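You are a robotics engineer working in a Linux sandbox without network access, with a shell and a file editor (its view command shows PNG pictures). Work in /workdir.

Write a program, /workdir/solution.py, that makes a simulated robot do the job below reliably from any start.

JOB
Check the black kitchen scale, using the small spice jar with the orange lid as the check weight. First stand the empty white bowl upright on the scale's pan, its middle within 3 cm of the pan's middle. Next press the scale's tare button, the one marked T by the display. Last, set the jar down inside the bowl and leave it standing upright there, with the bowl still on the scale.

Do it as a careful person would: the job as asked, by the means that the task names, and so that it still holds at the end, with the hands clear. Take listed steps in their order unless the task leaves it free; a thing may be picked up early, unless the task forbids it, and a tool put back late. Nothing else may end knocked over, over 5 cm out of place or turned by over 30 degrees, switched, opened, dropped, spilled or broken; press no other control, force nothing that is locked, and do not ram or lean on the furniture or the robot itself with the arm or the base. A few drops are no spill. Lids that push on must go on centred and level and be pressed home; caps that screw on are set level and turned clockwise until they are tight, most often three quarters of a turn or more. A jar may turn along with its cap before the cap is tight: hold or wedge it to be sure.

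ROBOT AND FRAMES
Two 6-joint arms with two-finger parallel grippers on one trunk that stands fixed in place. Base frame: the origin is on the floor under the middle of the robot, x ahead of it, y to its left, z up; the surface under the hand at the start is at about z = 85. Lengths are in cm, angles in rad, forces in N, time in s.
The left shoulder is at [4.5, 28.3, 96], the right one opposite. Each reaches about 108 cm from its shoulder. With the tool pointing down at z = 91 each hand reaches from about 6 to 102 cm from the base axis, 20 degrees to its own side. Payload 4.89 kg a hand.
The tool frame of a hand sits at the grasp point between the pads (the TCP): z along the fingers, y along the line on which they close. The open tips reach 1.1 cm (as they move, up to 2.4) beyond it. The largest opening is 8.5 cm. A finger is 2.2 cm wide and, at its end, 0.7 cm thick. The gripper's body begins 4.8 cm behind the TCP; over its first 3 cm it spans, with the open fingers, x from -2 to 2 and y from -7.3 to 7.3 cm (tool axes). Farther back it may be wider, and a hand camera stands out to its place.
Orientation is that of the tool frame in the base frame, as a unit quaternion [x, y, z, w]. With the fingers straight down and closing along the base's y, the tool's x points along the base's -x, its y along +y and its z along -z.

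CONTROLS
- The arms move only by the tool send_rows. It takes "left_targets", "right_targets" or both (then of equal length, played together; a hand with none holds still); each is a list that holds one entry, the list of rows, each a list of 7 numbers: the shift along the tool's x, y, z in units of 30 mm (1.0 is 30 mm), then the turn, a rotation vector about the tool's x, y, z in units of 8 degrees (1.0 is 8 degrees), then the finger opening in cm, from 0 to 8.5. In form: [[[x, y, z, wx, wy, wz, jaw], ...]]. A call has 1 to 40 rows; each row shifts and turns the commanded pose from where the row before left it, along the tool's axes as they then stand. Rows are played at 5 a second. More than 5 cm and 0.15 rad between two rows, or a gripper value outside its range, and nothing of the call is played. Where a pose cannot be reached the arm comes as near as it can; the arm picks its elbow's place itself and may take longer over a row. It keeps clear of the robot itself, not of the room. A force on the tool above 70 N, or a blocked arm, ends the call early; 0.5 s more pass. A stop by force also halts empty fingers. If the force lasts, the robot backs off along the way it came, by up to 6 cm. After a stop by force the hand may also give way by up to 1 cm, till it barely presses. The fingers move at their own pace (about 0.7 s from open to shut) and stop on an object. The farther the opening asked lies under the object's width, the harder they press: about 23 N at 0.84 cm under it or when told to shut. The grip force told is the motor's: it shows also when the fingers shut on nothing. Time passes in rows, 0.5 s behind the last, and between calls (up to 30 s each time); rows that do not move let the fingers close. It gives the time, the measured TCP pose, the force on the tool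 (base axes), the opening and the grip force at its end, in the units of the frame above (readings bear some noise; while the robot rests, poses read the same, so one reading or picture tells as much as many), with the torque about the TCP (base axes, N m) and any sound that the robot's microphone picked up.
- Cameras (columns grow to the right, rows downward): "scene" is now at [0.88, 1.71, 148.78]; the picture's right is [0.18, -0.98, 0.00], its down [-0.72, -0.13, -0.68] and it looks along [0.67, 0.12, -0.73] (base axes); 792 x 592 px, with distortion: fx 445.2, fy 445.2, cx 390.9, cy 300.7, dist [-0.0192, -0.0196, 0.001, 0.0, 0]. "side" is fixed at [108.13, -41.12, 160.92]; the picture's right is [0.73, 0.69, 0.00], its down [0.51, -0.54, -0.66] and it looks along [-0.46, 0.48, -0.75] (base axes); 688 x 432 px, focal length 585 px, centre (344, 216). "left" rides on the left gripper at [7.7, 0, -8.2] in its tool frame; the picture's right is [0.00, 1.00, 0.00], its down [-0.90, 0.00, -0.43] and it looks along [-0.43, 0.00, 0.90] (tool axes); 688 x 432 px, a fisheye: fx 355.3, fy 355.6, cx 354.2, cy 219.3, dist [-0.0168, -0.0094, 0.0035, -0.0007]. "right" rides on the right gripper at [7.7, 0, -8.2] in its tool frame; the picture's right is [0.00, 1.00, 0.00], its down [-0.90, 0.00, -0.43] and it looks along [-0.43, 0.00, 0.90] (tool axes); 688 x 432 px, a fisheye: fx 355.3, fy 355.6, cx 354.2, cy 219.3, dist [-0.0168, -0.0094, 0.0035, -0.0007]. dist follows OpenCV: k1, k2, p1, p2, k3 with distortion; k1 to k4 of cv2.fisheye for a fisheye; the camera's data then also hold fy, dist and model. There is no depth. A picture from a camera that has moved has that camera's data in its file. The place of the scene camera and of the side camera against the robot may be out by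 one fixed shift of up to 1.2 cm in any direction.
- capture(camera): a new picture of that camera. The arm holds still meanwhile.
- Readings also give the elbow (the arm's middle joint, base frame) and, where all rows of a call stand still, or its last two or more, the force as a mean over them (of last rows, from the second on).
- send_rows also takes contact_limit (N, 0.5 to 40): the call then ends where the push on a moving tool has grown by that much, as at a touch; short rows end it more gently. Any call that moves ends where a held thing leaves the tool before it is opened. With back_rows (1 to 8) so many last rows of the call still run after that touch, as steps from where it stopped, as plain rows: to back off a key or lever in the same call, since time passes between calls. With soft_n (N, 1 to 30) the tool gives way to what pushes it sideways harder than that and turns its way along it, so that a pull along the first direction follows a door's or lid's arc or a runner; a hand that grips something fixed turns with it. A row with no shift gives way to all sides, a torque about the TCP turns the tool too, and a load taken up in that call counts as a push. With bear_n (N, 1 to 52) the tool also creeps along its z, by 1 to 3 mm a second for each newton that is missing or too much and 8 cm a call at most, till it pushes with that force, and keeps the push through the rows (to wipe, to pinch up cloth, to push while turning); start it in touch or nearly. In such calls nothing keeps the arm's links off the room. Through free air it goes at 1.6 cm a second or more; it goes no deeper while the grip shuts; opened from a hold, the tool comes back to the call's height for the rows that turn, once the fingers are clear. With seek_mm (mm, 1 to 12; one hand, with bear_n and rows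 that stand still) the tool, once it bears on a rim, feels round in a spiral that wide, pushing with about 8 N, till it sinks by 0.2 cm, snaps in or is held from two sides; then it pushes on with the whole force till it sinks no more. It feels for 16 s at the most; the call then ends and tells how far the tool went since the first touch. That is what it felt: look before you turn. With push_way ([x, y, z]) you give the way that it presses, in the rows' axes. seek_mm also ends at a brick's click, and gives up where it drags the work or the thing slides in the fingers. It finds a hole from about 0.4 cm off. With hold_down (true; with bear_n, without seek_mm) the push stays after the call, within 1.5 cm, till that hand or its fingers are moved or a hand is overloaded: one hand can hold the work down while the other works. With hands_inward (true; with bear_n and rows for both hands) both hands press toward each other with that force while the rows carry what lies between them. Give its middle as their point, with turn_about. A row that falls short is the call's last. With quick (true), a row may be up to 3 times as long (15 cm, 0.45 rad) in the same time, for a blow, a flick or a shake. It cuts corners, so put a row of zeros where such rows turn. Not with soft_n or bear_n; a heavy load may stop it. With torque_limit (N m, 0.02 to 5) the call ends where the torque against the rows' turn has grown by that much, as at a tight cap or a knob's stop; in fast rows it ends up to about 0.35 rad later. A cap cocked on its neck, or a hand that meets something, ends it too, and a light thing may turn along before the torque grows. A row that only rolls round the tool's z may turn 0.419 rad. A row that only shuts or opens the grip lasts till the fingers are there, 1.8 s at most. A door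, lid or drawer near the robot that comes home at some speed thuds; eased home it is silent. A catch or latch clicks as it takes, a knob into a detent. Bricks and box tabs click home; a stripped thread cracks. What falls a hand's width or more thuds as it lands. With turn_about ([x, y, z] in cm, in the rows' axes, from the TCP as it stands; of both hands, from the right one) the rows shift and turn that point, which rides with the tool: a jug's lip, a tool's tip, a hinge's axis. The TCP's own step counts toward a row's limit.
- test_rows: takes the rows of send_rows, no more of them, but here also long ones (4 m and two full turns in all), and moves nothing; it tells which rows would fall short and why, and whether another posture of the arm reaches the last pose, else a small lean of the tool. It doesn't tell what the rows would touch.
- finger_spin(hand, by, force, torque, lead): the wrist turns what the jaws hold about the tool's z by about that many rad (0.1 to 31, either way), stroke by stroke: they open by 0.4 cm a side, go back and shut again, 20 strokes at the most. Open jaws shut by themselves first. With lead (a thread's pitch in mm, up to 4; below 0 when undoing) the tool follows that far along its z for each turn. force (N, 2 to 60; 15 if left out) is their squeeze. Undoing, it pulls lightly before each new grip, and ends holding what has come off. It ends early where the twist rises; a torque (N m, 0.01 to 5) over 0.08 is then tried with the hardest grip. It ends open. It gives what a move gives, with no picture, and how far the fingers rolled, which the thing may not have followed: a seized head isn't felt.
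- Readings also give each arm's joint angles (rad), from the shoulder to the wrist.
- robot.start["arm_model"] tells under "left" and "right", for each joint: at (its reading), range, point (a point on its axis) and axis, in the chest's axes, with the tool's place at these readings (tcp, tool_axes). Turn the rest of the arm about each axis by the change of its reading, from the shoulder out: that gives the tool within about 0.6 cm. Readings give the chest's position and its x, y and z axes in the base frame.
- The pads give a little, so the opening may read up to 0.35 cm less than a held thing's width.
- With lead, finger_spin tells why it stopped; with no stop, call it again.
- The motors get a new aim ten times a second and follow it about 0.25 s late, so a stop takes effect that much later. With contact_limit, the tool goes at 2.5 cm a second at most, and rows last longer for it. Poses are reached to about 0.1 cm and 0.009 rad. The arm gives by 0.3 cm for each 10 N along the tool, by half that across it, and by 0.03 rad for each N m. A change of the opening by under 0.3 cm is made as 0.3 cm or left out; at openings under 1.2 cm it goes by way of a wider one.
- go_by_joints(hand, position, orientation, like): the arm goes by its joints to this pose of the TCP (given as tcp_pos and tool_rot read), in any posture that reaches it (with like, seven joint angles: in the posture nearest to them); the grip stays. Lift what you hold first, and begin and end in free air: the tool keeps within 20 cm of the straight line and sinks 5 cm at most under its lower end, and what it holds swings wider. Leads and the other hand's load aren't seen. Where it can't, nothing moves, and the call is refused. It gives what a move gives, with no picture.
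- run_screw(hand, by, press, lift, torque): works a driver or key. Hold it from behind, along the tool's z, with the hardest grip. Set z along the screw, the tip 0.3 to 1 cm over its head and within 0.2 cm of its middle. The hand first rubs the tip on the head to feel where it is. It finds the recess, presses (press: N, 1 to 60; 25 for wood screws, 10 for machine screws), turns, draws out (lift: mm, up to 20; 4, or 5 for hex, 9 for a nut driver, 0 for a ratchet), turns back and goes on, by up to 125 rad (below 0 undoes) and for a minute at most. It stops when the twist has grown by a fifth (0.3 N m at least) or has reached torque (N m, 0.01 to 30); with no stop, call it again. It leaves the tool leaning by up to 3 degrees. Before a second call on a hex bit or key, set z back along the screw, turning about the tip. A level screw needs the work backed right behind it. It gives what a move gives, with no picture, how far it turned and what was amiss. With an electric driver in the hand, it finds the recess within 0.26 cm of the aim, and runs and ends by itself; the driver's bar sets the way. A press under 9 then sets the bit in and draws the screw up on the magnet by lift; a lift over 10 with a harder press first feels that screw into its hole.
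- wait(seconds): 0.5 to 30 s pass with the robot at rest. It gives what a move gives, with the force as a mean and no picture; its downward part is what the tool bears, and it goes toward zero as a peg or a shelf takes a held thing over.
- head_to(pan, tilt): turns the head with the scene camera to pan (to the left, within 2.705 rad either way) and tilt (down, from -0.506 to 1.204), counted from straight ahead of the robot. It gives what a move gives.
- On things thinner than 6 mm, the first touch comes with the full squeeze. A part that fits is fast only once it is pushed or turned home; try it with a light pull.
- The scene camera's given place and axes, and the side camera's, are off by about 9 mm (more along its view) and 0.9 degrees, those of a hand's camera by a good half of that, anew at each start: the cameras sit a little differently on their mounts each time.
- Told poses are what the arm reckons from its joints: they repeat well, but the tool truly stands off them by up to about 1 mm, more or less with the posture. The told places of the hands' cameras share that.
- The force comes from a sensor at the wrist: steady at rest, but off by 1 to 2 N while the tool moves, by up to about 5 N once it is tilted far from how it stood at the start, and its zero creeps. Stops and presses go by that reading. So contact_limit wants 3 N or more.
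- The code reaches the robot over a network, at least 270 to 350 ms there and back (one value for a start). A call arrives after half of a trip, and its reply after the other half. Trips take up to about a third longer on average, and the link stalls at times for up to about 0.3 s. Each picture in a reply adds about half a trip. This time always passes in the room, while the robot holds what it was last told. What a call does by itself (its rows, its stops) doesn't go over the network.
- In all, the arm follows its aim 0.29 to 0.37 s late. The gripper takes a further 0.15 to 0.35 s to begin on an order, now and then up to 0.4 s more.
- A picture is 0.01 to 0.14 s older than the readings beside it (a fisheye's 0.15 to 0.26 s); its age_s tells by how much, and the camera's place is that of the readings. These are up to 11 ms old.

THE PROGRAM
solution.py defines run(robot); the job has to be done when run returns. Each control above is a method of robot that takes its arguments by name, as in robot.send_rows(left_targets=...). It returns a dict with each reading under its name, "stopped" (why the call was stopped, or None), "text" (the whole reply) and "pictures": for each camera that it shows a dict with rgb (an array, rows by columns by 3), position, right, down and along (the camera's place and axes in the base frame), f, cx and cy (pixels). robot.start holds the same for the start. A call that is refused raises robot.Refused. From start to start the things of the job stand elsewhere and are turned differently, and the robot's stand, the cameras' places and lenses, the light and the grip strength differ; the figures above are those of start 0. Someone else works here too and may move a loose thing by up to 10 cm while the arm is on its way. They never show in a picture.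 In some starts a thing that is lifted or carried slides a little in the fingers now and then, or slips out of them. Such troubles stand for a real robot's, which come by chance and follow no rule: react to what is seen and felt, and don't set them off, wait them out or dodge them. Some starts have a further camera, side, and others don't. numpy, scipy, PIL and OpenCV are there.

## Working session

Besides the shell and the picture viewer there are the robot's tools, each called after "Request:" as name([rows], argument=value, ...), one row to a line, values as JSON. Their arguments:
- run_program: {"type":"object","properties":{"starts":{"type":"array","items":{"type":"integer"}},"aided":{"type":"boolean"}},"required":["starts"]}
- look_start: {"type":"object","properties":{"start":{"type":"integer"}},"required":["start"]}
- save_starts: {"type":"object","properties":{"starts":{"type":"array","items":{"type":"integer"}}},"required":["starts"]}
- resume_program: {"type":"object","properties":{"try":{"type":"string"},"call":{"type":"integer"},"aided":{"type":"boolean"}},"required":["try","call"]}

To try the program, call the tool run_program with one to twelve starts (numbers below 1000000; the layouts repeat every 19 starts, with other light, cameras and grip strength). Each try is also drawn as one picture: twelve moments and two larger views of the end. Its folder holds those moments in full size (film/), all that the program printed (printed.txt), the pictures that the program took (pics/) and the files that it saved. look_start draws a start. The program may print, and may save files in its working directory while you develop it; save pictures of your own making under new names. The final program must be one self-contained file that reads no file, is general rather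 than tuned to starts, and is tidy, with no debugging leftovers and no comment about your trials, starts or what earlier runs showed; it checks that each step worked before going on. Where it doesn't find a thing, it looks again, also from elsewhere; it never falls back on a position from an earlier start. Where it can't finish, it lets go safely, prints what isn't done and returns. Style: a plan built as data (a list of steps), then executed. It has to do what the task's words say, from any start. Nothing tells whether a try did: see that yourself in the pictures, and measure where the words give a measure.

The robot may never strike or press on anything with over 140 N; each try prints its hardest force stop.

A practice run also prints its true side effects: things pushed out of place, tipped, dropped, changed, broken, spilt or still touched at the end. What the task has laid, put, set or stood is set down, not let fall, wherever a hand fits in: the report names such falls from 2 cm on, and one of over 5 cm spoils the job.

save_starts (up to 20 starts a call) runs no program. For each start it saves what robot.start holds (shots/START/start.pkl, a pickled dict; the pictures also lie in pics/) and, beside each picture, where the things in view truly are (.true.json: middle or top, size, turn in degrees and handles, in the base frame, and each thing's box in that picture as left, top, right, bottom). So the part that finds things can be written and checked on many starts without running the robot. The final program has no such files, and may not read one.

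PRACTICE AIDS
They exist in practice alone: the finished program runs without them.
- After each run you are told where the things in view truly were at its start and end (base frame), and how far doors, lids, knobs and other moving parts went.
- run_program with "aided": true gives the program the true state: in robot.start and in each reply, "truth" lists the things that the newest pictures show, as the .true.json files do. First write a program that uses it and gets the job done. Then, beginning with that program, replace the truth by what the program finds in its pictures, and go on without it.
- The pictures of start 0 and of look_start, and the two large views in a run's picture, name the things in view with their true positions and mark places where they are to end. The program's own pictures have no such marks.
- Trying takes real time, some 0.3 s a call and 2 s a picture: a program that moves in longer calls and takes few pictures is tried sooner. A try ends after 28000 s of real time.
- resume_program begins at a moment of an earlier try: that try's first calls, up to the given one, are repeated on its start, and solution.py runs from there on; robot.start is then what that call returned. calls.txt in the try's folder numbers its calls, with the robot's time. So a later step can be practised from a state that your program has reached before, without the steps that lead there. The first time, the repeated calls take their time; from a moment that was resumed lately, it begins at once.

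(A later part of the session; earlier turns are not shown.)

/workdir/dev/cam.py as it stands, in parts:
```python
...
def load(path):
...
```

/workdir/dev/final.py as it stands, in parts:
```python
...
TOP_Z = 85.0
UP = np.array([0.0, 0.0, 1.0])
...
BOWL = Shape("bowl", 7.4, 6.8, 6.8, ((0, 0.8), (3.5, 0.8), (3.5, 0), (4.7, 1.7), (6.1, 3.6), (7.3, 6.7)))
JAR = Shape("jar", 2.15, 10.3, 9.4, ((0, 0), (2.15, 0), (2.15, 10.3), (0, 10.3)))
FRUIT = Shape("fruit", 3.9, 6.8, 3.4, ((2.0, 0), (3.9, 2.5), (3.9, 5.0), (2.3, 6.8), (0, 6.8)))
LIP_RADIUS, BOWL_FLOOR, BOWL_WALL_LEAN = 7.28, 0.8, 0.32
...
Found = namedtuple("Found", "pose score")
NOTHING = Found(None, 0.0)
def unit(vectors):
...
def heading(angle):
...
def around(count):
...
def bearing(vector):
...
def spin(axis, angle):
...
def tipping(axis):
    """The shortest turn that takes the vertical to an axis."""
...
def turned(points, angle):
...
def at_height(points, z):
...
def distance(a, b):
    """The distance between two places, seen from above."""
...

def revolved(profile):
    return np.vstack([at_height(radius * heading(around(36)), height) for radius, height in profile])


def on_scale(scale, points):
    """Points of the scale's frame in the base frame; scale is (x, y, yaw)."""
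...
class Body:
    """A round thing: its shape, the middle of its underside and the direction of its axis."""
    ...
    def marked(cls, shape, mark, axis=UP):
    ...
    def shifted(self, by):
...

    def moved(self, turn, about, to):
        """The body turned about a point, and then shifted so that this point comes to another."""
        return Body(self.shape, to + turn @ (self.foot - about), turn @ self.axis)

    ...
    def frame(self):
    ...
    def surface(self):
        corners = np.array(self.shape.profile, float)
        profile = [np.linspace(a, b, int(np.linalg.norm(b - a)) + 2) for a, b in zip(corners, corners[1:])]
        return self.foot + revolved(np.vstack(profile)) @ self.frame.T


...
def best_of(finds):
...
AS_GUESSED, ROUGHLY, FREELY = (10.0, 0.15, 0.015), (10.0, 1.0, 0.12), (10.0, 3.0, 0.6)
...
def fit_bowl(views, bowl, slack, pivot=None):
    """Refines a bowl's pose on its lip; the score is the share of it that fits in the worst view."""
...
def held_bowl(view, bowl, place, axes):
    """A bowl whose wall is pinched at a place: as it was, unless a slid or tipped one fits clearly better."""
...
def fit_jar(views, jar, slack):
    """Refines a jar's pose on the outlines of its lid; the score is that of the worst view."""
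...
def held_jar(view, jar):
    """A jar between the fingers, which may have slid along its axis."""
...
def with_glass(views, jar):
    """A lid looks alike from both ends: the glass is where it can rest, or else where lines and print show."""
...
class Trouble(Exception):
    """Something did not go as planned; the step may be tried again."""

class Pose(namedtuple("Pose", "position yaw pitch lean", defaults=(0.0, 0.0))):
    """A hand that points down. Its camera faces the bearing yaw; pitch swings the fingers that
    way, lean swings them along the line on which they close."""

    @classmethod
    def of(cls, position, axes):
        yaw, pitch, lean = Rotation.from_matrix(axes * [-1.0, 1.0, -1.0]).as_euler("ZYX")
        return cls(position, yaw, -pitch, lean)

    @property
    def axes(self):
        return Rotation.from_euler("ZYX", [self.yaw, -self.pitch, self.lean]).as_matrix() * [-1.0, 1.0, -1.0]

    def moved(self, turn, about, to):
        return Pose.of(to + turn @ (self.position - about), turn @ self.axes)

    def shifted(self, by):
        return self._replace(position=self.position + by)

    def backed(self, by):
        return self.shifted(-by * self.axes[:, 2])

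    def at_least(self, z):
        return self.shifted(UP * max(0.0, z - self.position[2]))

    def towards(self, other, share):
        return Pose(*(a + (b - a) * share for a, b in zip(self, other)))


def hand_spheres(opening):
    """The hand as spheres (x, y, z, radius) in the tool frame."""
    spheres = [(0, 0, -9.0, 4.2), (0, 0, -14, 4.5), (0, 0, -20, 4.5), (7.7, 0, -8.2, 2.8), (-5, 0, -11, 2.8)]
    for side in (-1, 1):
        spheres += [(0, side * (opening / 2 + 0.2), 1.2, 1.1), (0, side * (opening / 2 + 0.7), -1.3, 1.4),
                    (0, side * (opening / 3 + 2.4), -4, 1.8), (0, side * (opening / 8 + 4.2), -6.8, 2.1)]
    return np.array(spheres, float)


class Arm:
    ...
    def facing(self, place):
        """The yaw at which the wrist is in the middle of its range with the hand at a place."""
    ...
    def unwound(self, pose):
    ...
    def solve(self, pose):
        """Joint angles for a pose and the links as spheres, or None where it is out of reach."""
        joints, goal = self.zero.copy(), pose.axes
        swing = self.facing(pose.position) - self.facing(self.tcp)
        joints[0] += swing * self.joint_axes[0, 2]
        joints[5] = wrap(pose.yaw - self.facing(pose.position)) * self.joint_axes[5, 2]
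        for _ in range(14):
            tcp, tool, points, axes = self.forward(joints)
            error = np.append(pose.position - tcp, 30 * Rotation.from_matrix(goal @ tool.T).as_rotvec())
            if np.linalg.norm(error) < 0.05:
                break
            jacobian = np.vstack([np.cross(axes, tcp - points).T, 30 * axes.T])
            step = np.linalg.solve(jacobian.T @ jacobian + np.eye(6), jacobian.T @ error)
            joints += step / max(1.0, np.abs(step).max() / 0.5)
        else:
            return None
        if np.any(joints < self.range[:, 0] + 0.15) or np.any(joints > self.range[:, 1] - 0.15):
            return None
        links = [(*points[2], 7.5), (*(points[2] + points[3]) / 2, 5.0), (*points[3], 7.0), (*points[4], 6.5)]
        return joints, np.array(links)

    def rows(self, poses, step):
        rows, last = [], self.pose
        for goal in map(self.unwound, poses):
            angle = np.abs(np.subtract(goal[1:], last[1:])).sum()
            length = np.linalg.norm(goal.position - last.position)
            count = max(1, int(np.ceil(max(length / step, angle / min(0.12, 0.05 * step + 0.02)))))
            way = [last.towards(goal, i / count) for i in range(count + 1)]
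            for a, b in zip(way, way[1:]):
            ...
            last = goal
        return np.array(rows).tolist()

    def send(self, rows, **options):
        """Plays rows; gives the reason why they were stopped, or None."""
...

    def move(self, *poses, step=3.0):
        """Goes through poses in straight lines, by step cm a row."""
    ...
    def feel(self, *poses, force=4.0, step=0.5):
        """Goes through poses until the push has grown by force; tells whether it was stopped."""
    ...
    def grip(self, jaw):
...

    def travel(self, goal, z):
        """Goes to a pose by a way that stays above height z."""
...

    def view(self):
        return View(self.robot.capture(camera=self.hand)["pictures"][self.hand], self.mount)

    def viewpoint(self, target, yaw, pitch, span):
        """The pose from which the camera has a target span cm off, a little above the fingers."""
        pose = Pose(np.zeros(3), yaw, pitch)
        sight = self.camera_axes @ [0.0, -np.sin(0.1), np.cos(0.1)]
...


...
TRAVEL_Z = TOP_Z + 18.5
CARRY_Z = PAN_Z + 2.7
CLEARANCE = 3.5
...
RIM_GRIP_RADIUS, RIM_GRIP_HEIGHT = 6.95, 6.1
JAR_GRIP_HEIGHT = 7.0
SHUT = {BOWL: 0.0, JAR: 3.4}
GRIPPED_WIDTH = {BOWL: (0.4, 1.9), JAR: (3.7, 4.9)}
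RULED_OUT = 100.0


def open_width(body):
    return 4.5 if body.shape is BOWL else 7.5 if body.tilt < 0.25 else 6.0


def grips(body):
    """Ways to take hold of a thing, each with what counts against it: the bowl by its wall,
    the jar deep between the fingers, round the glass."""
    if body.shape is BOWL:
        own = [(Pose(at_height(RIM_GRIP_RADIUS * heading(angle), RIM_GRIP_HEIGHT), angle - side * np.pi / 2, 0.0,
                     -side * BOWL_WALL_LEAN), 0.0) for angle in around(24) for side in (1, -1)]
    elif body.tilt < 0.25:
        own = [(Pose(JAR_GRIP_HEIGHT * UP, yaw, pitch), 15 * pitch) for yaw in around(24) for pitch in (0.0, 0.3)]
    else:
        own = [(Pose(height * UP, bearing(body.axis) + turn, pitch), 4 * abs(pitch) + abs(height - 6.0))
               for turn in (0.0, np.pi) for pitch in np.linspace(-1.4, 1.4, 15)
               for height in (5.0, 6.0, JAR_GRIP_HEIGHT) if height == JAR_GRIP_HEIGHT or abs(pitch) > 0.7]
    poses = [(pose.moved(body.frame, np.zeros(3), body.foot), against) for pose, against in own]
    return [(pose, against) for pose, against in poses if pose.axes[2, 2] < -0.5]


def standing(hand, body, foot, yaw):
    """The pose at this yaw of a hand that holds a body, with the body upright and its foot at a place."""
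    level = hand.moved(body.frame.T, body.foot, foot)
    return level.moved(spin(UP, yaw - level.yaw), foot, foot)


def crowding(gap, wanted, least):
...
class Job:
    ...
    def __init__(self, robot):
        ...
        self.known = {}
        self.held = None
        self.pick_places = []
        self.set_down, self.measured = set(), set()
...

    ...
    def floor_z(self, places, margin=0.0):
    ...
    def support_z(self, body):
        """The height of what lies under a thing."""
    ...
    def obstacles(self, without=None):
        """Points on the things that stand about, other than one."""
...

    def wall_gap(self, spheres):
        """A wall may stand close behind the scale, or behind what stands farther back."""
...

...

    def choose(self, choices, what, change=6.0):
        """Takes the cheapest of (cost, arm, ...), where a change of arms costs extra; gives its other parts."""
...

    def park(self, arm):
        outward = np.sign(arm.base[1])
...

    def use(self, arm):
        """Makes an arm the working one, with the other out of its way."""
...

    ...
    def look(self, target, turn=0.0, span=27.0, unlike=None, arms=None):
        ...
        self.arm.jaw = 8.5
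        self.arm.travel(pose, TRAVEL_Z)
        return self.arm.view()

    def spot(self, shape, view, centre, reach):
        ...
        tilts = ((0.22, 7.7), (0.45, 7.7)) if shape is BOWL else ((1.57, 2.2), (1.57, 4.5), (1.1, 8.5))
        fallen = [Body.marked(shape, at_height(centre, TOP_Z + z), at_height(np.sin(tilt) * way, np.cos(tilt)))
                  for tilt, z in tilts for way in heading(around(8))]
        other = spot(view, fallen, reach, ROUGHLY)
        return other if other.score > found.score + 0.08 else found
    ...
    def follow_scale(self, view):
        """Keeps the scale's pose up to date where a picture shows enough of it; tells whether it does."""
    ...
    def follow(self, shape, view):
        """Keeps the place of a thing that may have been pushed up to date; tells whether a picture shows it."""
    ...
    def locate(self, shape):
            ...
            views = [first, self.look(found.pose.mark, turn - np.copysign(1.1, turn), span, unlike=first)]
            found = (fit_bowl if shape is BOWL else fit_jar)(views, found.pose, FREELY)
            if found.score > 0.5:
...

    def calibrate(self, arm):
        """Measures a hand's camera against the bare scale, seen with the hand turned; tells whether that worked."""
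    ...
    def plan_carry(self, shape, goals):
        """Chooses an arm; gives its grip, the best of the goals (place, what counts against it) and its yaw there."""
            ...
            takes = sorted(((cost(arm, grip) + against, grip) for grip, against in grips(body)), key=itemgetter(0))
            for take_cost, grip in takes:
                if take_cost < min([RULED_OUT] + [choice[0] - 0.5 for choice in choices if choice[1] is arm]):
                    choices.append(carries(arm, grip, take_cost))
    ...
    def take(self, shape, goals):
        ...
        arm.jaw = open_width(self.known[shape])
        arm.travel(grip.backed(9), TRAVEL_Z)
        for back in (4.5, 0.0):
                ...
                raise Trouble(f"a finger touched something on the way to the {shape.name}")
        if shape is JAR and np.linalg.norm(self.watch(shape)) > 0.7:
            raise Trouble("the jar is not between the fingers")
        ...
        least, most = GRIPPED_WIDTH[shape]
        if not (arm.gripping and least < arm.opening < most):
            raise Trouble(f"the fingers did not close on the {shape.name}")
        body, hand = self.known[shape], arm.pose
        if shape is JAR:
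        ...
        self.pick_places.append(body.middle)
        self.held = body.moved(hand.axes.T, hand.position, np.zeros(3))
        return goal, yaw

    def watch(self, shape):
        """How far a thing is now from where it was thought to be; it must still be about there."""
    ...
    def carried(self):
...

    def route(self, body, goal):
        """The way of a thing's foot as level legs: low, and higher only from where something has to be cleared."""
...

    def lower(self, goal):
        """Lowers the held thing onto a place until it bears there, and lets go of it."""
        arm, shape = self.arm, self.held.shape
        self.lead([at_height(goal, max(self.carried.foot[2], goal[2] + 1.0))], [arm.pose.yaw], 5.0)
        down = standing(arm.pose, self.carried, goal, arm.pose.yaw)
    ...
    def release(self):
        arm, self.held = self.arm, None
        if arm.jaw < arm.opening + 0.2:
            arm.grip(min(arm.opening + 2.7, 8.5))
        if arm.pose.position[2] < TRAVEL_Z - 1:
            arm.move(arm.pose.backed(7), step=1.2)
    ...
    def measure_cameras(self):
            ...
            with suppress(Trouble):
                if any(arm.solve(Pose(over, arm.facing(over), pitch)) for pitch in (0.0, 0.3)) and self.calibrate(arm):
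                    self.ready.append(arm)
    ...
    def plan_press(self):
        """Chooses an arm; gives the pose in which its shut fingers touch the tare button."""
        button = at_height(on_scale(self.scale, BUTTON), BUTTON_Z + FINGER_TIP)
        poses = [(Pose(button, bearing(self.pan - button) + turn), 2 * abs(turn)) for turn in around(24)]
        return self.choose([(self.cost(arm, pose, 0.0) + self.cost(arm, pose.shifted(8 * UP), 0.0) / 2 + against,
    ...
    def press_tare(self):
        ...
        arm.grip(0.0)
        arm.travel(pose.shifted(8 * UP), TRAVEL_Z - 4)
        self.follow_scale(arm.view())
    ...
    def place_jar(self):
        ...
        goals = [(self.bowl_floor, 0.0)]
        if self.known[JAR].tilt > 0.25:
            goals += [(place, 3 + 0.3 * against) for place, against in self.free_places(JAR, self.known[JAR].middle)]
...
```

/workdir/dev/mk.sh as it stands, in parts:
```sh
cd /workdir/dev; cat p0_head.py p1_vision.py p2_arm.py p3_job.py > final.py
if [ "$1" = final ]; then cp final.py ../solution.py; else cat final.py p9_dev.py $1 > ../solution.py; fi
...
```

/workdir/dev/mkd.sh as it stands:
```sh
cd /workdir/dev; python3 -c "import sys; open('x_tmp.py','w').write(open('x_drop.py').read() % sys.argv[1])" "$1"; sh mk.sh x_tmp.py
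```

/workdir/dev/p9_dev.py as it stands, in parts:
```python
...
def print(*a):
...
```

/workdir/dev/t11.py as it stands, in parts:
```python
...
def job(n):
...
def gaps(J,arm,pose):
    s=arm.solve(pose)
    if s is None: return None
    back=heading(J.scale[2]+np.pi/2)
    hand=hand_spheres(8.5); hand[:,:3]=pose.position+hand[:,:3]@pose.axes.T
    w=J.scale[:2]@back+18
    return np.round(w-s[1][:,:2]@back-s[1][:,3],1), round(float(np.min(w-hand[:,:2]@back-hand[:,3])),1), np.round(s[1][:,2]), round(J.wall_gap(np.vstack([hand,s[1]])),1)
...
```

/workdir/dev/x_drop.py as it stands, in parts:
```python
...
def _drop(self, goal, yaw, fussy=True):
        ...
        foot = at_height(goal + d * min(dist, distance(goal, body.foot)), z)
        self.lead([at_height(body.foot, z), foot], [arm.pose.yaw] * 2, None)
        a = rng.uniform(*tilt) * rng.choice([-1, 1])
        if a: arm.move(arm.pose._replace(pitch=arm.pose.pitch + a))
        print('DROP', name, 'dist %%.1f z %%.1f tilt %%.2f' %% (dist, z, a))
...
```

View /workdir/dev/a.png

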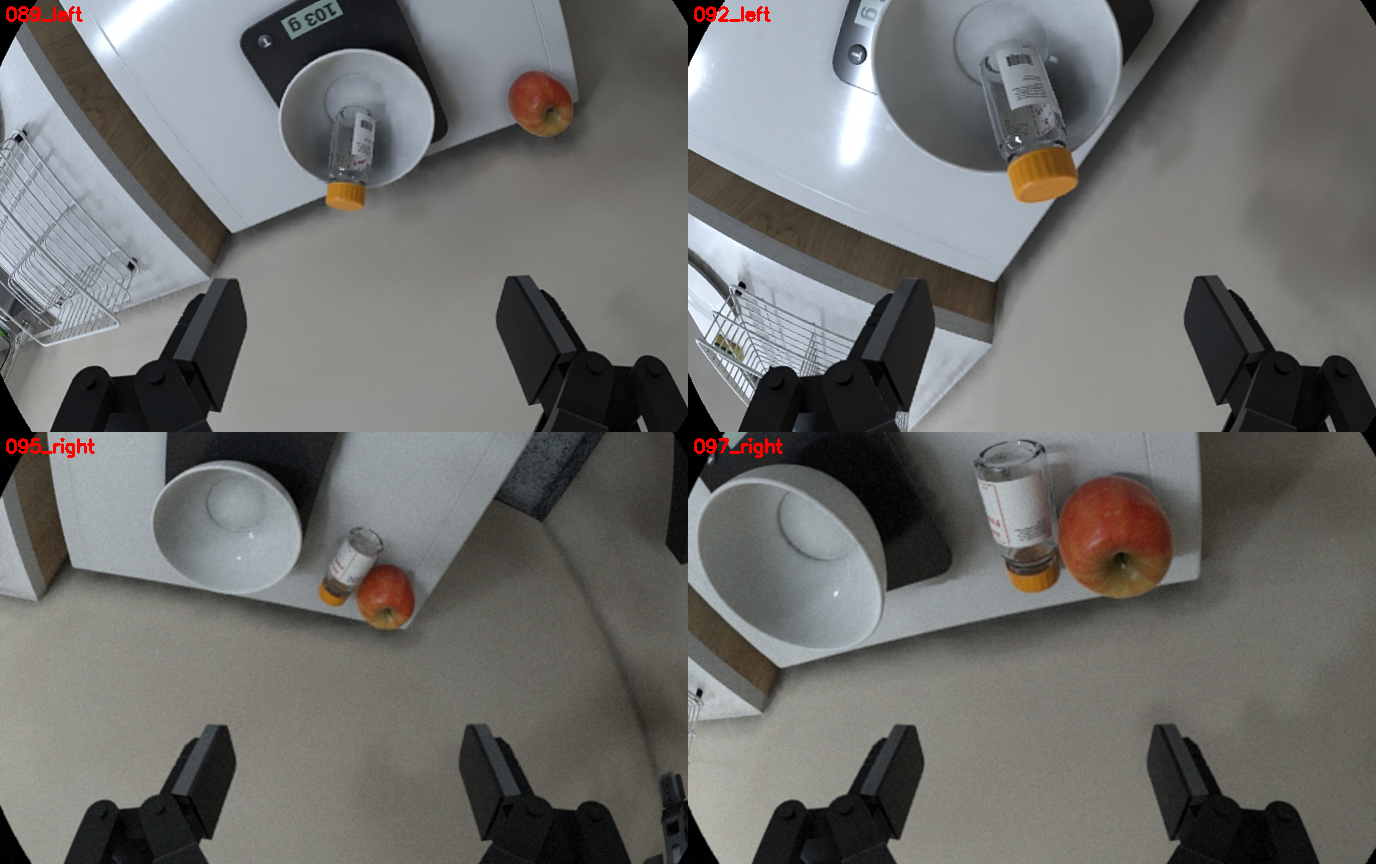

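```bash
cd /workdir/dev; python3 - <<'E'
def sub(f, *pairs):
    s=open(f).read()
    for a,b in pairs:
        assert s.count(a)==1, (f, a, s.count(a))
        s=s.replace(a,b)
    open(f,'w').write(s)
def between(f,a,b,new):
    s=open(f).read(); i=s.index(a); j=s.index(b,i)
    open(f,'w').write(s[:i]+new+s[j:])

sub('p0_head.py',
("""def revolved(profile):
    return np.vstack([at_height(radius * heading(around(36)), height) for radius, height in profile])
""","""def leaning(tilt, count):
    \"\"\"Axes of one tilt, leaning to all sides.\"\"\"
    return at_height(np.sin(tilt) * heading(around(count)), np.cos(tilt))


def revolved(profile):
    ring = heading(around(16 + int(10 * max(radius for radius, _ in profile))))
    return np.vstack([at_height(radius * ring, height) for radius, height in profile])
"""),
("int(np.linalg.norm(b - a)) + 2)","int(1.5 * np.linalg.norm(b - a)) + 2)"))

between('p2_arm.py','class Pose(','    def moved(','''class Pose(namedtuple("Pose", "position yaw tilt")):
    """A hand that points down with its camera towards the bearing yaw, tipped by the rotation vector tilt."""

    @classmethod
    def aimed(cls, position, yaw, pitch=0.0, lean=0.0):
        """pitch swings the fingers towards the bearing, lean along the line on which they close."""
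        return cls(position, yaw, at_height(turned((lean, -pitch), yaw), 0.0))

    @classmethod
    def of(cls, position, axes):
        tip = tipping(-axes[:, 2])
        return cls(position, bearing(-tip.T @ axes[:, 0]), Rotation.from_matrix(tip).as_rotvec())

    @property
    def axes(self):
        return Rotation.from_rotvec(self.tilt).as_matrix() @ spin(UP, self.yaw) * [-1.0, 1.0, -1.0]

''')
between('p2_arm.py','    for side in (-1, 1):\n        spheres +=','    return np.array(spheres, float)','''    for side in (-1, 1):
        for x in (-0.65, 0.65):
            spheres += [(x, side * (opening / 2 + 0.3), 1.75, 0.5), (x, side * (opening / 2 + 0.45), 0.6, 0.65)]
        spheres += [(0, side * (opening / 2 + 0.7), -1.3, 1.4), (0, side * (opening / 3 + 2.4), -4, 1.8),
                    (0, side * (opening / 8 + 4.2), -6.8, 2.1)]
''')
between('p2_arm.py','    def rows(self','    def send(','''    def spheres(self, pose, opening=8.5):
        """The joint angles for a pose, None where it is out of reach, and the hand and the links as spheres."""
        joints, links = self.solve(pose)
        hand = hand_spheres(opening)
        hand[:, :3] = pose.position + hand[:, :3] @ pose.axes.T
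        return joints, np.vstack([hand, *links])

    def rows(self, poses, step):
        rows, last = [], self.pose
        for goal in map(self.unwound, poses):
            angle = abs(goal.yaw - last.yaw) + np.linalg.norm(goal.tilt - last.tilt)
            length = np.linalg.norm(goal.position - last.position)
            for left in range(int(np.ceil(max(length / step, angle / min(0.12, 0.05 * step + 0.02)) - 0.001)), 0, -1):
                pose = last.towards(goal, 1 / left)
                turn = Rotation.from_matrix(last.axes.T @ pose.axes).as_rotvec(degrees=True)
                rows.append([*((pose.position - last.position) @ last.axes / 3.0), *(turn / 8.0), self.jaw])
                last = pose
        return np.array(rows or [[0.0] * 6 + [self.jaw]]).tolist()

''')
between('p2_arm.py','    def travel(self','    def view(','')
sub('p2_arm.py',
('''"""Joint angles for a pose and the links as spheres, or None where it is out of reach."""''','''"""Joint angles for a pose and the links as spheres; neither where it is out of reach."""'''),
("""        else:
            return None
""","""        else:
            return None, []
"""),
("""            return None
        links = [(*points[2], 7.5), (*(points[2] + points[3]) / 2, 5.0), (*points[3], 7.0), (*points[4], 6.5)]
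        return joints, np.array(links)
""","""            return None, []
        return joints, [(*points[2], 7.5), (*(points[2] + points[3]) / 2, 5.0), (*points[3], 7.0), (*points[4], 6.5)]
"""),
("pose = Pose(np.zeros(3), yaw, pitch)","pose = Pose.aimed(np.zeros(3), yaw, pitch)"))

f='p3_job.py'
between(f,'def grips(body)','def standing(','''def grips(body):
    """Ways to take hold of a thing, each with what counts against it: the bowl by its wall, a standing
    jar deep between the fingers, a fallen one by the glass or else by the lid."""
    if body.shape is BOWL:
        own = [(Pose.aimed(at_height(RIM_GRIP_RADIUS * heading(angle), RIM_GRIP_HEIGHT), angle - side * np.pi / 2,
                           lean=-side * BOWL_WALL_LEAN), 0.0) for angle in around(24) for side in (1, -1)]
    elif body.tilt == 0:
        own = [(Pose.aimed(JAR_GRIP_HEIGHT * UP, yaw, pitch), 15 * pitch) for yaw in around(24) for pitch in (0.0, 0.3)]
    else:
        own = [(Pose.aimed(height * UP, bearing(body.axis) + turn, pitch).backed(1.2 if height == JAR.mark else 0.7),
                4 * abs(pitch) + abs(height - 6.0))
               for turn, pitch, height in product((0.0, np.pi), np.linspace(-1.4, 1.4, 15),
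                                                  (2.5, 4.0, 5.5, JAR_GRIP_HEIGHT, JAR.mark))
               if height >= JAR_GRIP_HEIGHT or abs(pitch) > 0.7]
    poses = [(pose.moved(body.frame, np.zeros(3), body.foot), against) for pose, against in own]
    return [(pose, against) for pose, against in poses if np.linalg.norm(pose.tilt) < 1.05]


''')
between(f,'    def wall_gap(','    def choose(','''    @property
    def back(self):
        return at_height(heading(self.scale[2] + np.pi / 2), 0.0)

    def wall_gap(self, spheres):
        """A wall may stand close behind the scale, or behind what stands farther back."""
        wall = max([self.pan @ self.back + 16.0]
                   + [body.middle @ self.back + body.shape.radius + 1 for body in self.known.values()])
        return float(np.min(wall - spheres[:, :3] @ self.back - spheres[:, 3]))

    def cost(self, arm, pose, opening=8.5, without=None):
        """How awkward a pose is, for the arm's joints and for the room it leaves."""
        joints, spheres = arm.spheres(pose, opening)
        if joints is None:
            return np.inf
        centres, radii = spheres[:, :3], spheres[:, 3]
        strain = 40 * max(0.0, 0.7 - joints[2]) ** 2 + 0.15 * joints[5] ** 2 + 8 * max(0.0, abs(joints[5]) - 2.3)
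        return (strain + crowding(self.wall_gap(spheres), 6.0, 1.0)
                + crowding(np.min(cdist(centres, self.obstacles(without)).min(1) - radii), 3.5, 0.2)
                + crowding(np.min(centres[:, 2] - radii - self.floor_z(centres, radii)), 1.0, 0.0))

''')
between(f,'    def park(self','    def use(','''    def travel(self, arm, goal, z=TRAVEL_Z):
        """Goes to a pose by a way that stays above height z and off the wall."""
        start, end = arm.pose.at_least(z), arm.unwound(goal).at_least(z)
        gap = min(self.wall_gap(arm.spheres(start.towards(end, share))[1]) for share in np.linspace(0.1, 0.9, 9))
        detour = [pose.shifted((gap - 3.0) * self.back) for pose in (start, end) if gap < 1.0]
        arm.move(start, *detour, end, goal)

    def park(self, arm):
        outward = np.sign(arm.base[1])
        places = at_height(arm.base[:2] + 36 * heading(outward * np.array([0.15, -0.15, -0.45])), TOP_Z + 32)
        poses = [Pose.aimed(place, arm.facing(place)) for place in places]
        self.travel(arm, min(poses, key=lambda p: self.cost(arm, p) + 0.05 * abs(p.position[1] - outward * 50)))

''')
between(f,'            found = (fit_bowl if shape','    def calibrate(','''            found = fit_bowl(views, found.pose, FREELY) if shape is BOWL else self.measure_jar(views, found.pose)
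            if found.score > 0.5:
                self.known[shape] = self.at_rest(found.pose)
                self.measured.add(shape)
                return views
        raise Trouble(f"the {shape.name} cannot be made out from close by")

    def measure_jar(self, views, guess):
        """The pose that best fits the pictures and rests on something; a lid's outline leaves several to try."""
        def fitted(axis):
            jar, score = fit_jar(views, Body.marked(JAR, guess.mark, axis), FREELY)
            if jar is None:
                return NOTHING
            jar = with_glass(views, jar)
            return Found(jar, score - 0.05 * max(0.0, abs(jar.surface[:, 2].min() - self.support_z(jar)) - 0.8))

        found = fitted(guess.axis)
        if found.score > 0.75 and found.pose.tilt < 0.14:
            return found
        return best_of([found, *map(fitted, [UP, *leaning(0.6, 6), *leaning(1.4, 6)])])

    def at_rest(self, body):
        """A measured pose, made exact where the thing stands upright or lies flat."""
        support = self.support_z(body)
        if body.tilt < (0.14 if body.shape is BOWL else 0.2):
            return Body(body.shape, at_height(body.mark, support))
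        if body.shape is JAR and abs(body.axis[2]) < 0.2 and abs(body.mark[2] - JAR.radius - support) < 0.8:
            return Body.marked(JAR, at_height(body.mark, support + JAR.radius), unit(at_height(body.axis, 0.0)))
        return body

''')
between(f,'    def route(self','    def lower(self','''    def route(self, body, goal, yaw):
        """The way of a thing's foot and the hand's yaw, as level legs of rows (x, y, z, yaw): low, and
        higher only from where something has to be cleared."""
        shape, hand = body.shape, self.arm.pose
        start = body.foot if body.tilt < 0.5 else hand.position
        first_yaw = self.arm.unwound(hand.moved(body.frame.T, body.foot, body.foot)).yaw
        way = np.linspace((*start[:2], CARRY_Z, first_yaw), (*goal[:2], CARRY_Z, yaw),
                          int(max(distance(start, goal), 7 * abs(yaw - first_yaw))) + 2)
        points = self.obstacles(shape)
        spans = cdist(way[:, :2], points[:, :2])
        ends = np.minimum(spans[0], spans[-1])
        near = spans < np.minimum(shape.radius + 1.5, np.where(ends > shape.radius - 0.5, ends - 0.2, np.inf))
        if body.tilt >= 0.5:
            near[0] |= spans[0] < shape.height - 2
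        if shape is BOWL:
            near &= spans[0] > shape.radius - 0.5
        needed = np.maximum.accumulate(np.max(np.where(near, points[:, 2] + CLEARANCE, 0.0), 1))
        low = np.count_nonzero(needed[1:] <= CARRY_Z)
        legs = [way[part[0]:part[-1] + 2] for part in np.array_split(np.arange(low), low // 16 + 1) if len(part)]
        return legs + ([way[low:] + (0, 0, needed[-1] - CARRY_Z, 0)] if needed[-1] > CARRY_Z else [])

    def check_hold(self):
        """Feels and looks how the thing sits in the fingers, and where its goal is; tells whether it is held well."""
        arm, body = self.arm, self.carried
        self.known[body.shape] = body
        if not arm.gripping:
            raise Trouble(f"the {body.shape.name} slipped out of the fingers")
        view, hand = arm.view(), arm.pose
        seen = held_bowl(view, body, hand.position, hand.axes) if body.shape is BOWL else held_jar(view, body)
        if seen.score > 0.45 and np.linalg.norm(seen.pose.foot - body.foot) > 0.4:
            body = self.known[body.shape] = seen.pose
            self.held = body.moved(hand.axes.T, hand.position, np.zeros(3))
        if body.shape is BOWL:
            self.follow_scale(view)
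            return arm.opening > 0.75 and body.tilt < 0.25
        if distance(body.foot, self.bowl_floor) < 3.0:
            self.follow(BOWL, view)
        slid = np.linalg.norm(self.held.foot - self.taken.foot)
        return slid < 2.8 if seen.score > 0.45 else arm.opening > self.taken.opening - 0.2

    def lead(self, leg, force):
        """Moves the held thing upright along a leg; gently, where a force is given at which to stop."""
        arm, body = self.arm, self.carried
        poses = [standing(arm.pose, body, row[:3], row[3]) for row in leg]
        if arm.feel(*poses, force=force) if force else arm.send(arm.rows(poses, 1.5)):
            self.check_hold()
            raise Trouble(f"the {body.shape.name} met something on its way")

    def carry(self, goal, yaw, fussy=True):
        """Takes the held thing to above a place, checking the hold after each leg."""
        arm, body = self.arm, self.carried
        legs = self.route(body, goal, yaw)
        lift = legs[0][:1]
        if body.tilt > 0.1:
            rise = max(0.0, lift[0, 2] - 1.0 - body.surface[:, 2].min())
            if arm.feel(arm.pose.shifted(rise * UP), force=10.0):
                raise Trouble(f"the {body.shape.name} does not come free")
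        for leg, force in [(lift, 8.0)] + [(leg, 5.0 if leg[0, 2] == CARRY_Z else None) for leg in legs]:
            self.lead(leg, force)
            if not self.check_hold() and fussy:
                raise Trouble(f"the {body.shape.name} has slid too far in the fingers")

''')
sub(f,
("7.5 if body.tilt < 0.25 else 6.0","7.5 if body.tilt == 0 else 6.0"),
("GRIPPED_WIDTH = {BOWL: (0.4, 1.9), JAR: (3.7, 4.9)}\nRULED_OUT = 100.0\n","""GRIPPED_WIDTH = {BOWL: (0.4, 1.9), JAR: (3.55, 4.9)}
RULED_OUT = 100.0

# A grip as it was made: the thing's foot in the tool frame, and the opening round it and before.
Taken = namedtuple("Taken", "foot opening open_width")
"""),
("SHUT = {BOWL: 0.0, JAR: 3.4}","SHUT = {BOWL: 0.0, JAR: 3.2}"),
("        self.held = None\n        self.pick_places","        self.held = self.taken = None\n        self.pick_places"),
("        self.arm.travel(pose, TRAVEL_Z)\n","        self.travel(self.arm, pose)\n"),
("""        fallen = [Body.marked(shape, at_height(centre, TOP_Z + z), at_height(np.sin(tilt) * way, np.cos(tilt)))
                  for tilt, z in tilts for way in heading(around(8))]
""","""        fallen = [Body.marked(shape, at_height(centre, TOP_Z + z), axis) for tilt, z in tilts for axis in leaning(tilt, 8)]
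"""),
("arm.travel(grip.backed(9), TRAVEL_Z)","self.travel(arm, grip.backed(9))"),
("if shape is JAR and np.linalg.norm(self.watch(shape)) > 0.7:","if shape is JAR and self.known[JAR].tilt == 0 and np.linalg.norm(self.watch(JAR)) > 0.7:"),
("""        self.held = body.moved(hand.axes.T, hand.position, np.zeros(3))
        return goal, yaw""","""        self.held = body.moved(hand.axes.T, hand.position, np.zeros(3))
        self.taken = Taken(self.held.foot, arm.opening, open_width(body))
        return goal, yaw"""),
("""        if not (arm.gripping and least < arm.opening < most):
""","""        if not (arm.gripping and least < arm.opening < most):
            arm.grip(open_width(self.known[shape]))
"""),
("self.lead([at_height(goal, max(self.carried.foot[2], goal[2] + 1.0))], [arm.pose.yaw], 5.0)","self.lead([np.array([*goal[:2], max(self.carried.foot[2], goal[2] + 1.0), arm.pose.yaw])], 5.0)"),
("""        if arm.jaw < arm.opening + 0.2:
            arm.grip(min(arm.opening + 2.7, 8.5))
""","""        if arm.gripping and self.taken:
            arm.grip(self.taken.open_width)
"""),
("if any(arm.solve(Pose(over, arm.facing(over), pitch)) for pitch in (0.0, 0.3)) and self.calibrate(arm):",
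 "poses = [Pose.aimed(over, arm.facing(over), pitch) for pitch in (0.0, 0.3)]\n                if any(self.cost(arm, pose, without=BOWL) < np.inf for pose in poses) and self.calibrate(arm):"),
("poses = [(Pose(button, bearing","poses = [(Pose.aimed(button, bearing"),
("arm.travel(pose.shifted(8 * UP), TRAVEL_Z - 4)","self.travel(arm, pose.shifted(8 * UP), TRAVEL_Z - 4)"),
("if self.known[JAR].tilt > 0.25:","if self.known[JAR].tilt > 0:"),
("            for take_cost, grip in takes:\n","            for take_cost, grip in takes[:40]:\n"),
)
sub(f,("self.cost(arm, pose, without=BOWL) < np.inf","self.cost(arm, pose) < np.inf"))
sub('x_drop.py',("self.lead([at_height(body.foot, z), foot], [arm.pose.yaw] * 2, None)","self.lead([np.append(p, arm.pose.yaw) for p in (at_height(body.foot, z), foot)], None)"),
("arm.move(arm.pose._replace(pitch=arm.pose.pitch + a))","arm.move(arm.pose.moved(spin(arm.pose.axes[:, 1], a), arm.pose.position, arm.pose.position))"))
E
sh mkd.sh "[('beside','jar',(11,12),(95,97),(0.0,0.1)),('rim','jar',(4,9),(97,97.1),(0,0)),('inside','jar',(0,3),(96,97),(0.0,0.1))]"
cat > t13.py <<'E'
import pickle, json, time, sys, numpy as np
from final import *
from t11 import job
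np.set_printoptions(precision=2,suppress=True,linewidth=200)
def setup(n):
    J=job(n); T={}
    import glob
    for f in glob.glob('../shots/%d/**/*.true.json'%n,recursive=True):
        d=json.load(open(f))
        for o in (d if isinstance(d,list) else d.get('things',[])):
            if 'centre' in o: T[o['name']]=o
    s=T['kitchen scale']; J.scale=np.array([*s['centre'][:2],np.radians(s['yaw'] if 'yaw' in s else s['turn'])])
    J.known={BOWL:Body(BOWL,at_height(T['cereal bowl']['centre'],TOP_Z)),JAR:Body(JAR,at_height(T['spice jar']['centre'],TOP_Z)),FRUIT:Body(FRUIT,at_height(on_scale(J.scale,(-20,10)),TOP_Z))}
    over=J.pan+12*UP
    J.ready=[a for a in J.arms if any(J.cost(a,Pose.aimed(over,a.facing(over),p))<np.inf for p in (0,.3))]
    J.use=lambda a: setattr(J,'arm',a)
    ch=J.choose
    def c(choices,what,**k):
        J.costs=[round(float(min([c[0] for c in choices if c[1] is a]+[999])),1) for a in J.arms]; return ch(choices,what,**k)
    J.choose=c
    return J
if __name__=='__main__':
  for n in range(19):
    J=setup(n); t=time.time(); out=[]
    J.plan_carry(BOWL,[(J.pan,0)]); out.append(J.costs); t1=time.time()
    J.known[BOWL]=Body(BOWL,J.pan); J.plan_press(); out.append(J.costs)
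    J.plan_carry(JAR,[(J.bowl_floor,0)]); out.append(J.costs)
    print(n,[a.hand for a in J.ready],out,'%.1f %.1f s'%(t1-t,time.time()-t1))
E
python3 -c "
import json,glob
print(open(glob.glob('/workdir/shots/0/**/*.true.json',recursive=True)[0]).read()[:400])"; python3 t13.py
```

```text
{"time_s": 0.0, "things": [{"name": "cereal bowl", "centre": [93.1, -0.2, 88.4], "size": [15.0, 14.8, 6.8], "yaw": -50.0, "tilt": 0, "foot_top_z": [85.0, 91.8], "box": [414, 283, 529, 387]}, {"name": "kitchen scale pan", "top": [79.3, 11.4, 86.8], "size": [14.6, 14.0], "yaw": -45.0}, {"name": "kitchen scale tare button", "centre": [75.8, 0.2, 86.9], "handles": [[75.8, 0.2, 87.1]], "moves": "slides
0 ['left', 'right'] [[0.5, 0.3], [4.7, 4.3], [3.0, 5.5]] 0.7 3.7 s
1 ['left'] [[0.2, 999.0], [4.7, 999.0], [1.7, 999.0]] 0.5 1.1 s
2 ['left'] [[0.0, 999.0], [4.9, 999.0], [5.7, 999.0]] 0.3 1.4 s
3 ['left', 'right'] [[0.0, 0.0], [4.7, 4.3], [2.6, 5.5]] 0.8 3.9 s
4 ['left'] [[0.1, 999.0], [4.7, 999.0], [1.9, 999.0]] 0.4 0.9 s
5 ['left', 'right'] [[0.7, 0.1], [4.8, 4.3], [3.8, 5.5]] 0.7 3.6 s
6 ['left', 'right'] [[0.4, 0.4], [4.9, 4.4], [5.9, 1.0]] 0.6 2.4 s
7 ['left', 'right'] [[0.6, 0.0], [4.8, 4.3], [5.6, 1.0]] 0.8 2.5 s
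8 ['left', 'right'] [[0.5, 0.0], [4.8, 4.3], [4.7, 3.9]] 0.6 2.2 s
9 ['left', 'right'] [[0.6, 0.1], [4.8, 4.3], [4.8, 3.5]] 0.7 2.3 s
10 ['left', 'right'] [[0.8, 0.0], [4.9, 4.3], [5.6, 1.2]] 0.6 1.5 s
11 ['left', 'right'] [[0.8, 0.0], [4.9, 4.4], [5.9, 1.3]] 0.7 1.6 s
12 ['left'] [[0.0, 999.0], [4.7, 999.0], [1.1, 999.0]] 0.3 0.8 s
13 ['left', 'right'] [[0.7, 0.3], [4.8, 4.3], [4.2, 5.5]] 0.7 3.5 s
14 ['left'] [[0.0, 999.0], [4.8, 999.0], [2.2, 999.0]] 0.2 1.0 s
15 ['left', 'right'] [[0.5, 0.0], [4.9, 4.4], [5.6, 1.0]] 0.6 2.4 s
16 ['left'] [[0.0, 999.0], [4.8, 999.0], [3.0, 999.0]] 0.2 1.0 s
17 ['left', 'right'] [[0.0, 0.4], [4.7, 5.1], [2.0, 9.5]] 0.7 4.5 s
18 ['left', 'right'] [[0.4, 0.0], [4.8, 4.3], [3.4, 5.5]] 0.6 3.4 s
```

Request:
run_program(starts=[39,40,41,43], aided=true)

```text
start 39: the program ran to its end; ended at 214 s after 96 calls; force stops 0; side effects: spice jar was dropped, not set down; spice jar was let fall 6 cm into its place; picture: runs/012_start39/film.png
truly, at the start (base frame, cm): cereal bowl middle [73.5, -10.9, 88.4], turned 128.0 degrees; kitchen scale pan top [84.2, 16.3, 86.8], turned -45.0 degrees; kitchen scale tare button middle [80.8, 5.1, 86.9], slid to -0.0 (shut 0.0, open 0.2); spice jar middle [56.0, 15.8, 90.0], turned 138.0 degrees; cereal bowl top [73.5, -10.9, 85.8], turned 128.0 degrees; lid middle [56.0, 15.8, 94.4], turned 138.0 degrees; apple middle [75.9, 36.3, 88.3], turned -135.0 degrees; kitchen scale middle [82.9, 15.1, 85.9], turned -45.0 degrees
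truly, at the end (base frame, cm): cereal bowl middle [84.4, 16.5, 90.2], turned 128.0 degrees; kitchen scale pan top [84.2, 16.3, 86.8], turned -45.0 degrees; kitchen scale tare button middle [80.8, 5.1, 86.9], slid to -0.0 (shut 0.0, open 0.2); spice jar middle [84.5, 16.5, 92.6], turned 144.0 degrees; cereal bowl top [84.4, 16.5, 87.6], turned 128.0 degrees
truly, parts that move: kitchen scale tare button slides from 0 (shut) to 2 (open) mm: -0 at the start, -0 to 1.2 on the way, -0 at the end
DROP inside dist 2.4 z 96.3 tilt -0.01
stand the jar in the bowl: the jar slipped out of the fingers
Done.

start 40: the program ran to its end; ended at 189 s after 92 calls; force stops 0; side effects: none; picture: runs/012_start40/film.png
truly, at the start (base frame, cm): cereal bowl middle [72.6, 47.0, 88.4], turned 98.0 degrees; kitchen scale pan top [53.0, 48.3, 86.8], turned 0.0 degrees; kitchen scale tare button middle [58.5, 37.9, 86.9], slid to -0.0 (shut 0.0, open 0.2); spice jar middle [34.0, 42.1, 90.0], turned -96.0 degrees; lid middle [34.0, 42.1, 94.4], turned -96.0 degrees; apple middle [33.0, 56.5, 88.3], turned -90.0 degrees; kitchen scale middle [53.0, 46.5, 85.9], turned 0.0 degrees
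truly, at the end (base frame, cm): cereal bowl middle [53.1, 48.5, 90.2], turned 99.0 degrees; kitchen scale pan top [53.0, 48.3, 86.8], turned 0.0 degrees; kitchen scale tare button middle [58.5, 37.9, 86.9], slid to -0.0 (shut 0.0, open 0.2); spice jar middle [53.1, 48.3, 92.6], turned -84.0 degrees; cereal bowl top [53.1, 48.5, 87.6], turned 99.0 degrees; lid middle [53.1, 48.3, 97.0], turned -84.0 degrees; kitchen scale middle [53.0, 46.5, 85.9], turned 0.0 degrees; apple middle [33.0, 56.5, 88.3], turned -90.0 degrees
truly, parts that move: kitchen scale tare button slides from 0 (shut) to 2 (open) mm: -0 at the start, -0 to 1.1 on the way, -0 at the end; top drawer slides from 0 (shut) to 475 (open) mm: 0 at the start, 0 to 0 on the way, 0 at the end
DROP inside dist 1.1 z 97.0 tilt 0.08
stand the jar in the bowl: the jar slipped out of the fingers
Done.

start 41: the program ran to its end; ended at 355 s after 166 calls; force stops 0; side effects: none; picture: runs/012_start41/film.png
truly, at the start (base frame, cm): cereal bowl middle [69.9, -10.0, 88.4], turned -143.0 degrees; kitchen scale pan top [80.5, 12.6, 86.8], turned -45.0 degrees; kitchen scale tare button middle [77.0, 1.3, 86.9], slid to -0.0 (shut 0.0, open 0.2); spice jar middle [57.5, 24.8, 90.0], turned 148.0 degrees; cereal bowl top [69.9, -10.0, 85.8], turned -143.0 degrees; lid middle [57.5, 24.8, 94.4], turned 148.0 degrees; apple middle [72.1, 32.5, 88.3], turned -135.0 degrees; kitchen scale middle [79.2, 11.3, 85.9], turned -45.0 degrees
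truly, at the end (base frame, cm): cereal bowl middle [80.3, 13.1, 90.2], turned -141.0 degrees; kitchen scale pan top [80.5, 12.6, 86.8], turned -45.0 degrees; kitchen scale tare button middle [77.0, 1.3, 86.9], slid to -0.0 (shut 0.0, open 0.2); spice jar middle [80.4, 13.2, 92.6], turned 135.0 degrees; cereal bowl top [80.3, 13.1, 87.6], turned -141.0 degrees; apple middle [72.1, 32.5, 88.3], turned -135.0 degrees
truly, parts that move: kitchen scale tare button slides from 0 (shut) to 2 (open) mm: -0 at the start, -0 to 1.3 on the way, -0 at the end
DROP beside dist 11.8 z 95.0 tilt 0.05
stand the jar in the bowl: the jar slipped out of the fingers
slid: jar by [-0.4  0.   0.7], tilt now 26
stand the jar in the bowl: the jar did not come down where it should
slid: jar by [ 0.2  0.1 -0.3], tilt now 25
stand the jar in the bowl: the right hand did not get where it was sent
stand the jar in the bowl: the right hand did not get where it was sent
stand the jar in the bowl: the right hand did not get where it was sent
stand the jar in the bowl: the right hand did not get where it was sent
stand the jar in the bowl: the right hand did not get where it was sent
stand the jar in the bowl: the right hand did not get where it was sent
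Done.

start 43: the program ran to its end; ended at 234 s after 99 calls; force stops 0; side effects: spice jar was dropped, not set down; spice jar was let fall 9 cm into its place; picture: runs/012_start43/film.png
truly, at the start (base frame, cm): cereal bowl middle [89.4, -5.9, 88.4], turned -24.0 degrees; kitchen scale pan top [77.5, 9.6, 86.8], turned -45.0 degrees; kitchen scale tare button middle [74.0, -1.6, 86.9], slid to -0.0 (shut 0.0, open 0.2); spice jar middle [58.7, -3.1, 90.0], turned -171.0 degrees; cereal bowl top [89.4, -5.9, 85.8], turned -24.0 degrees; apple middle [69.2, 29.6, 88.3], turned -135.0 degrees; lid middle [58.7, -3.1, 94.4], turned -171.0 degrees; kitchen scale middle [76.2, 8.3, 85.9], turned -45.0 degrees; side plate middle [95.5, -46.0, 92.0], turned -135.0 degrees
truly, at the end (base frame, cm): cereal bowl middle [77.5, 9.9, 90.2], turned -25.0 degrees; kitchen scale pan top [77.5, 9.6, 86.8], turned -45.0 degrees; kitchen scale tare button middle [74.0, -1.6, 86.9], slid to -0.0 (shut 0.0, open 0.2); spice jar middle [77.4, 9.8, 92.6], turned -168.0 degrees; cereal bowl top [77.5, 9.9, 87.6], turned -25.0 degrees; apple middle [69.2, 29.6, 88.3], turned -135.0 degrees
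truly, parts that move: kitchen scale tare button slides from 0 (shut) to 2 (open) mm: -0 at the start, -0 to 1.1 on the way, -0 at the end; top drawer slides from 0 (shut) to 475 (open) mm: 0 at the start, 0 to 0 on the way, 0 at the end
DROP inside dist 1.9 z 96.8 tilt 0.06
stand the jar in the bowl: the jar slipped out of the fingers
Done.
```

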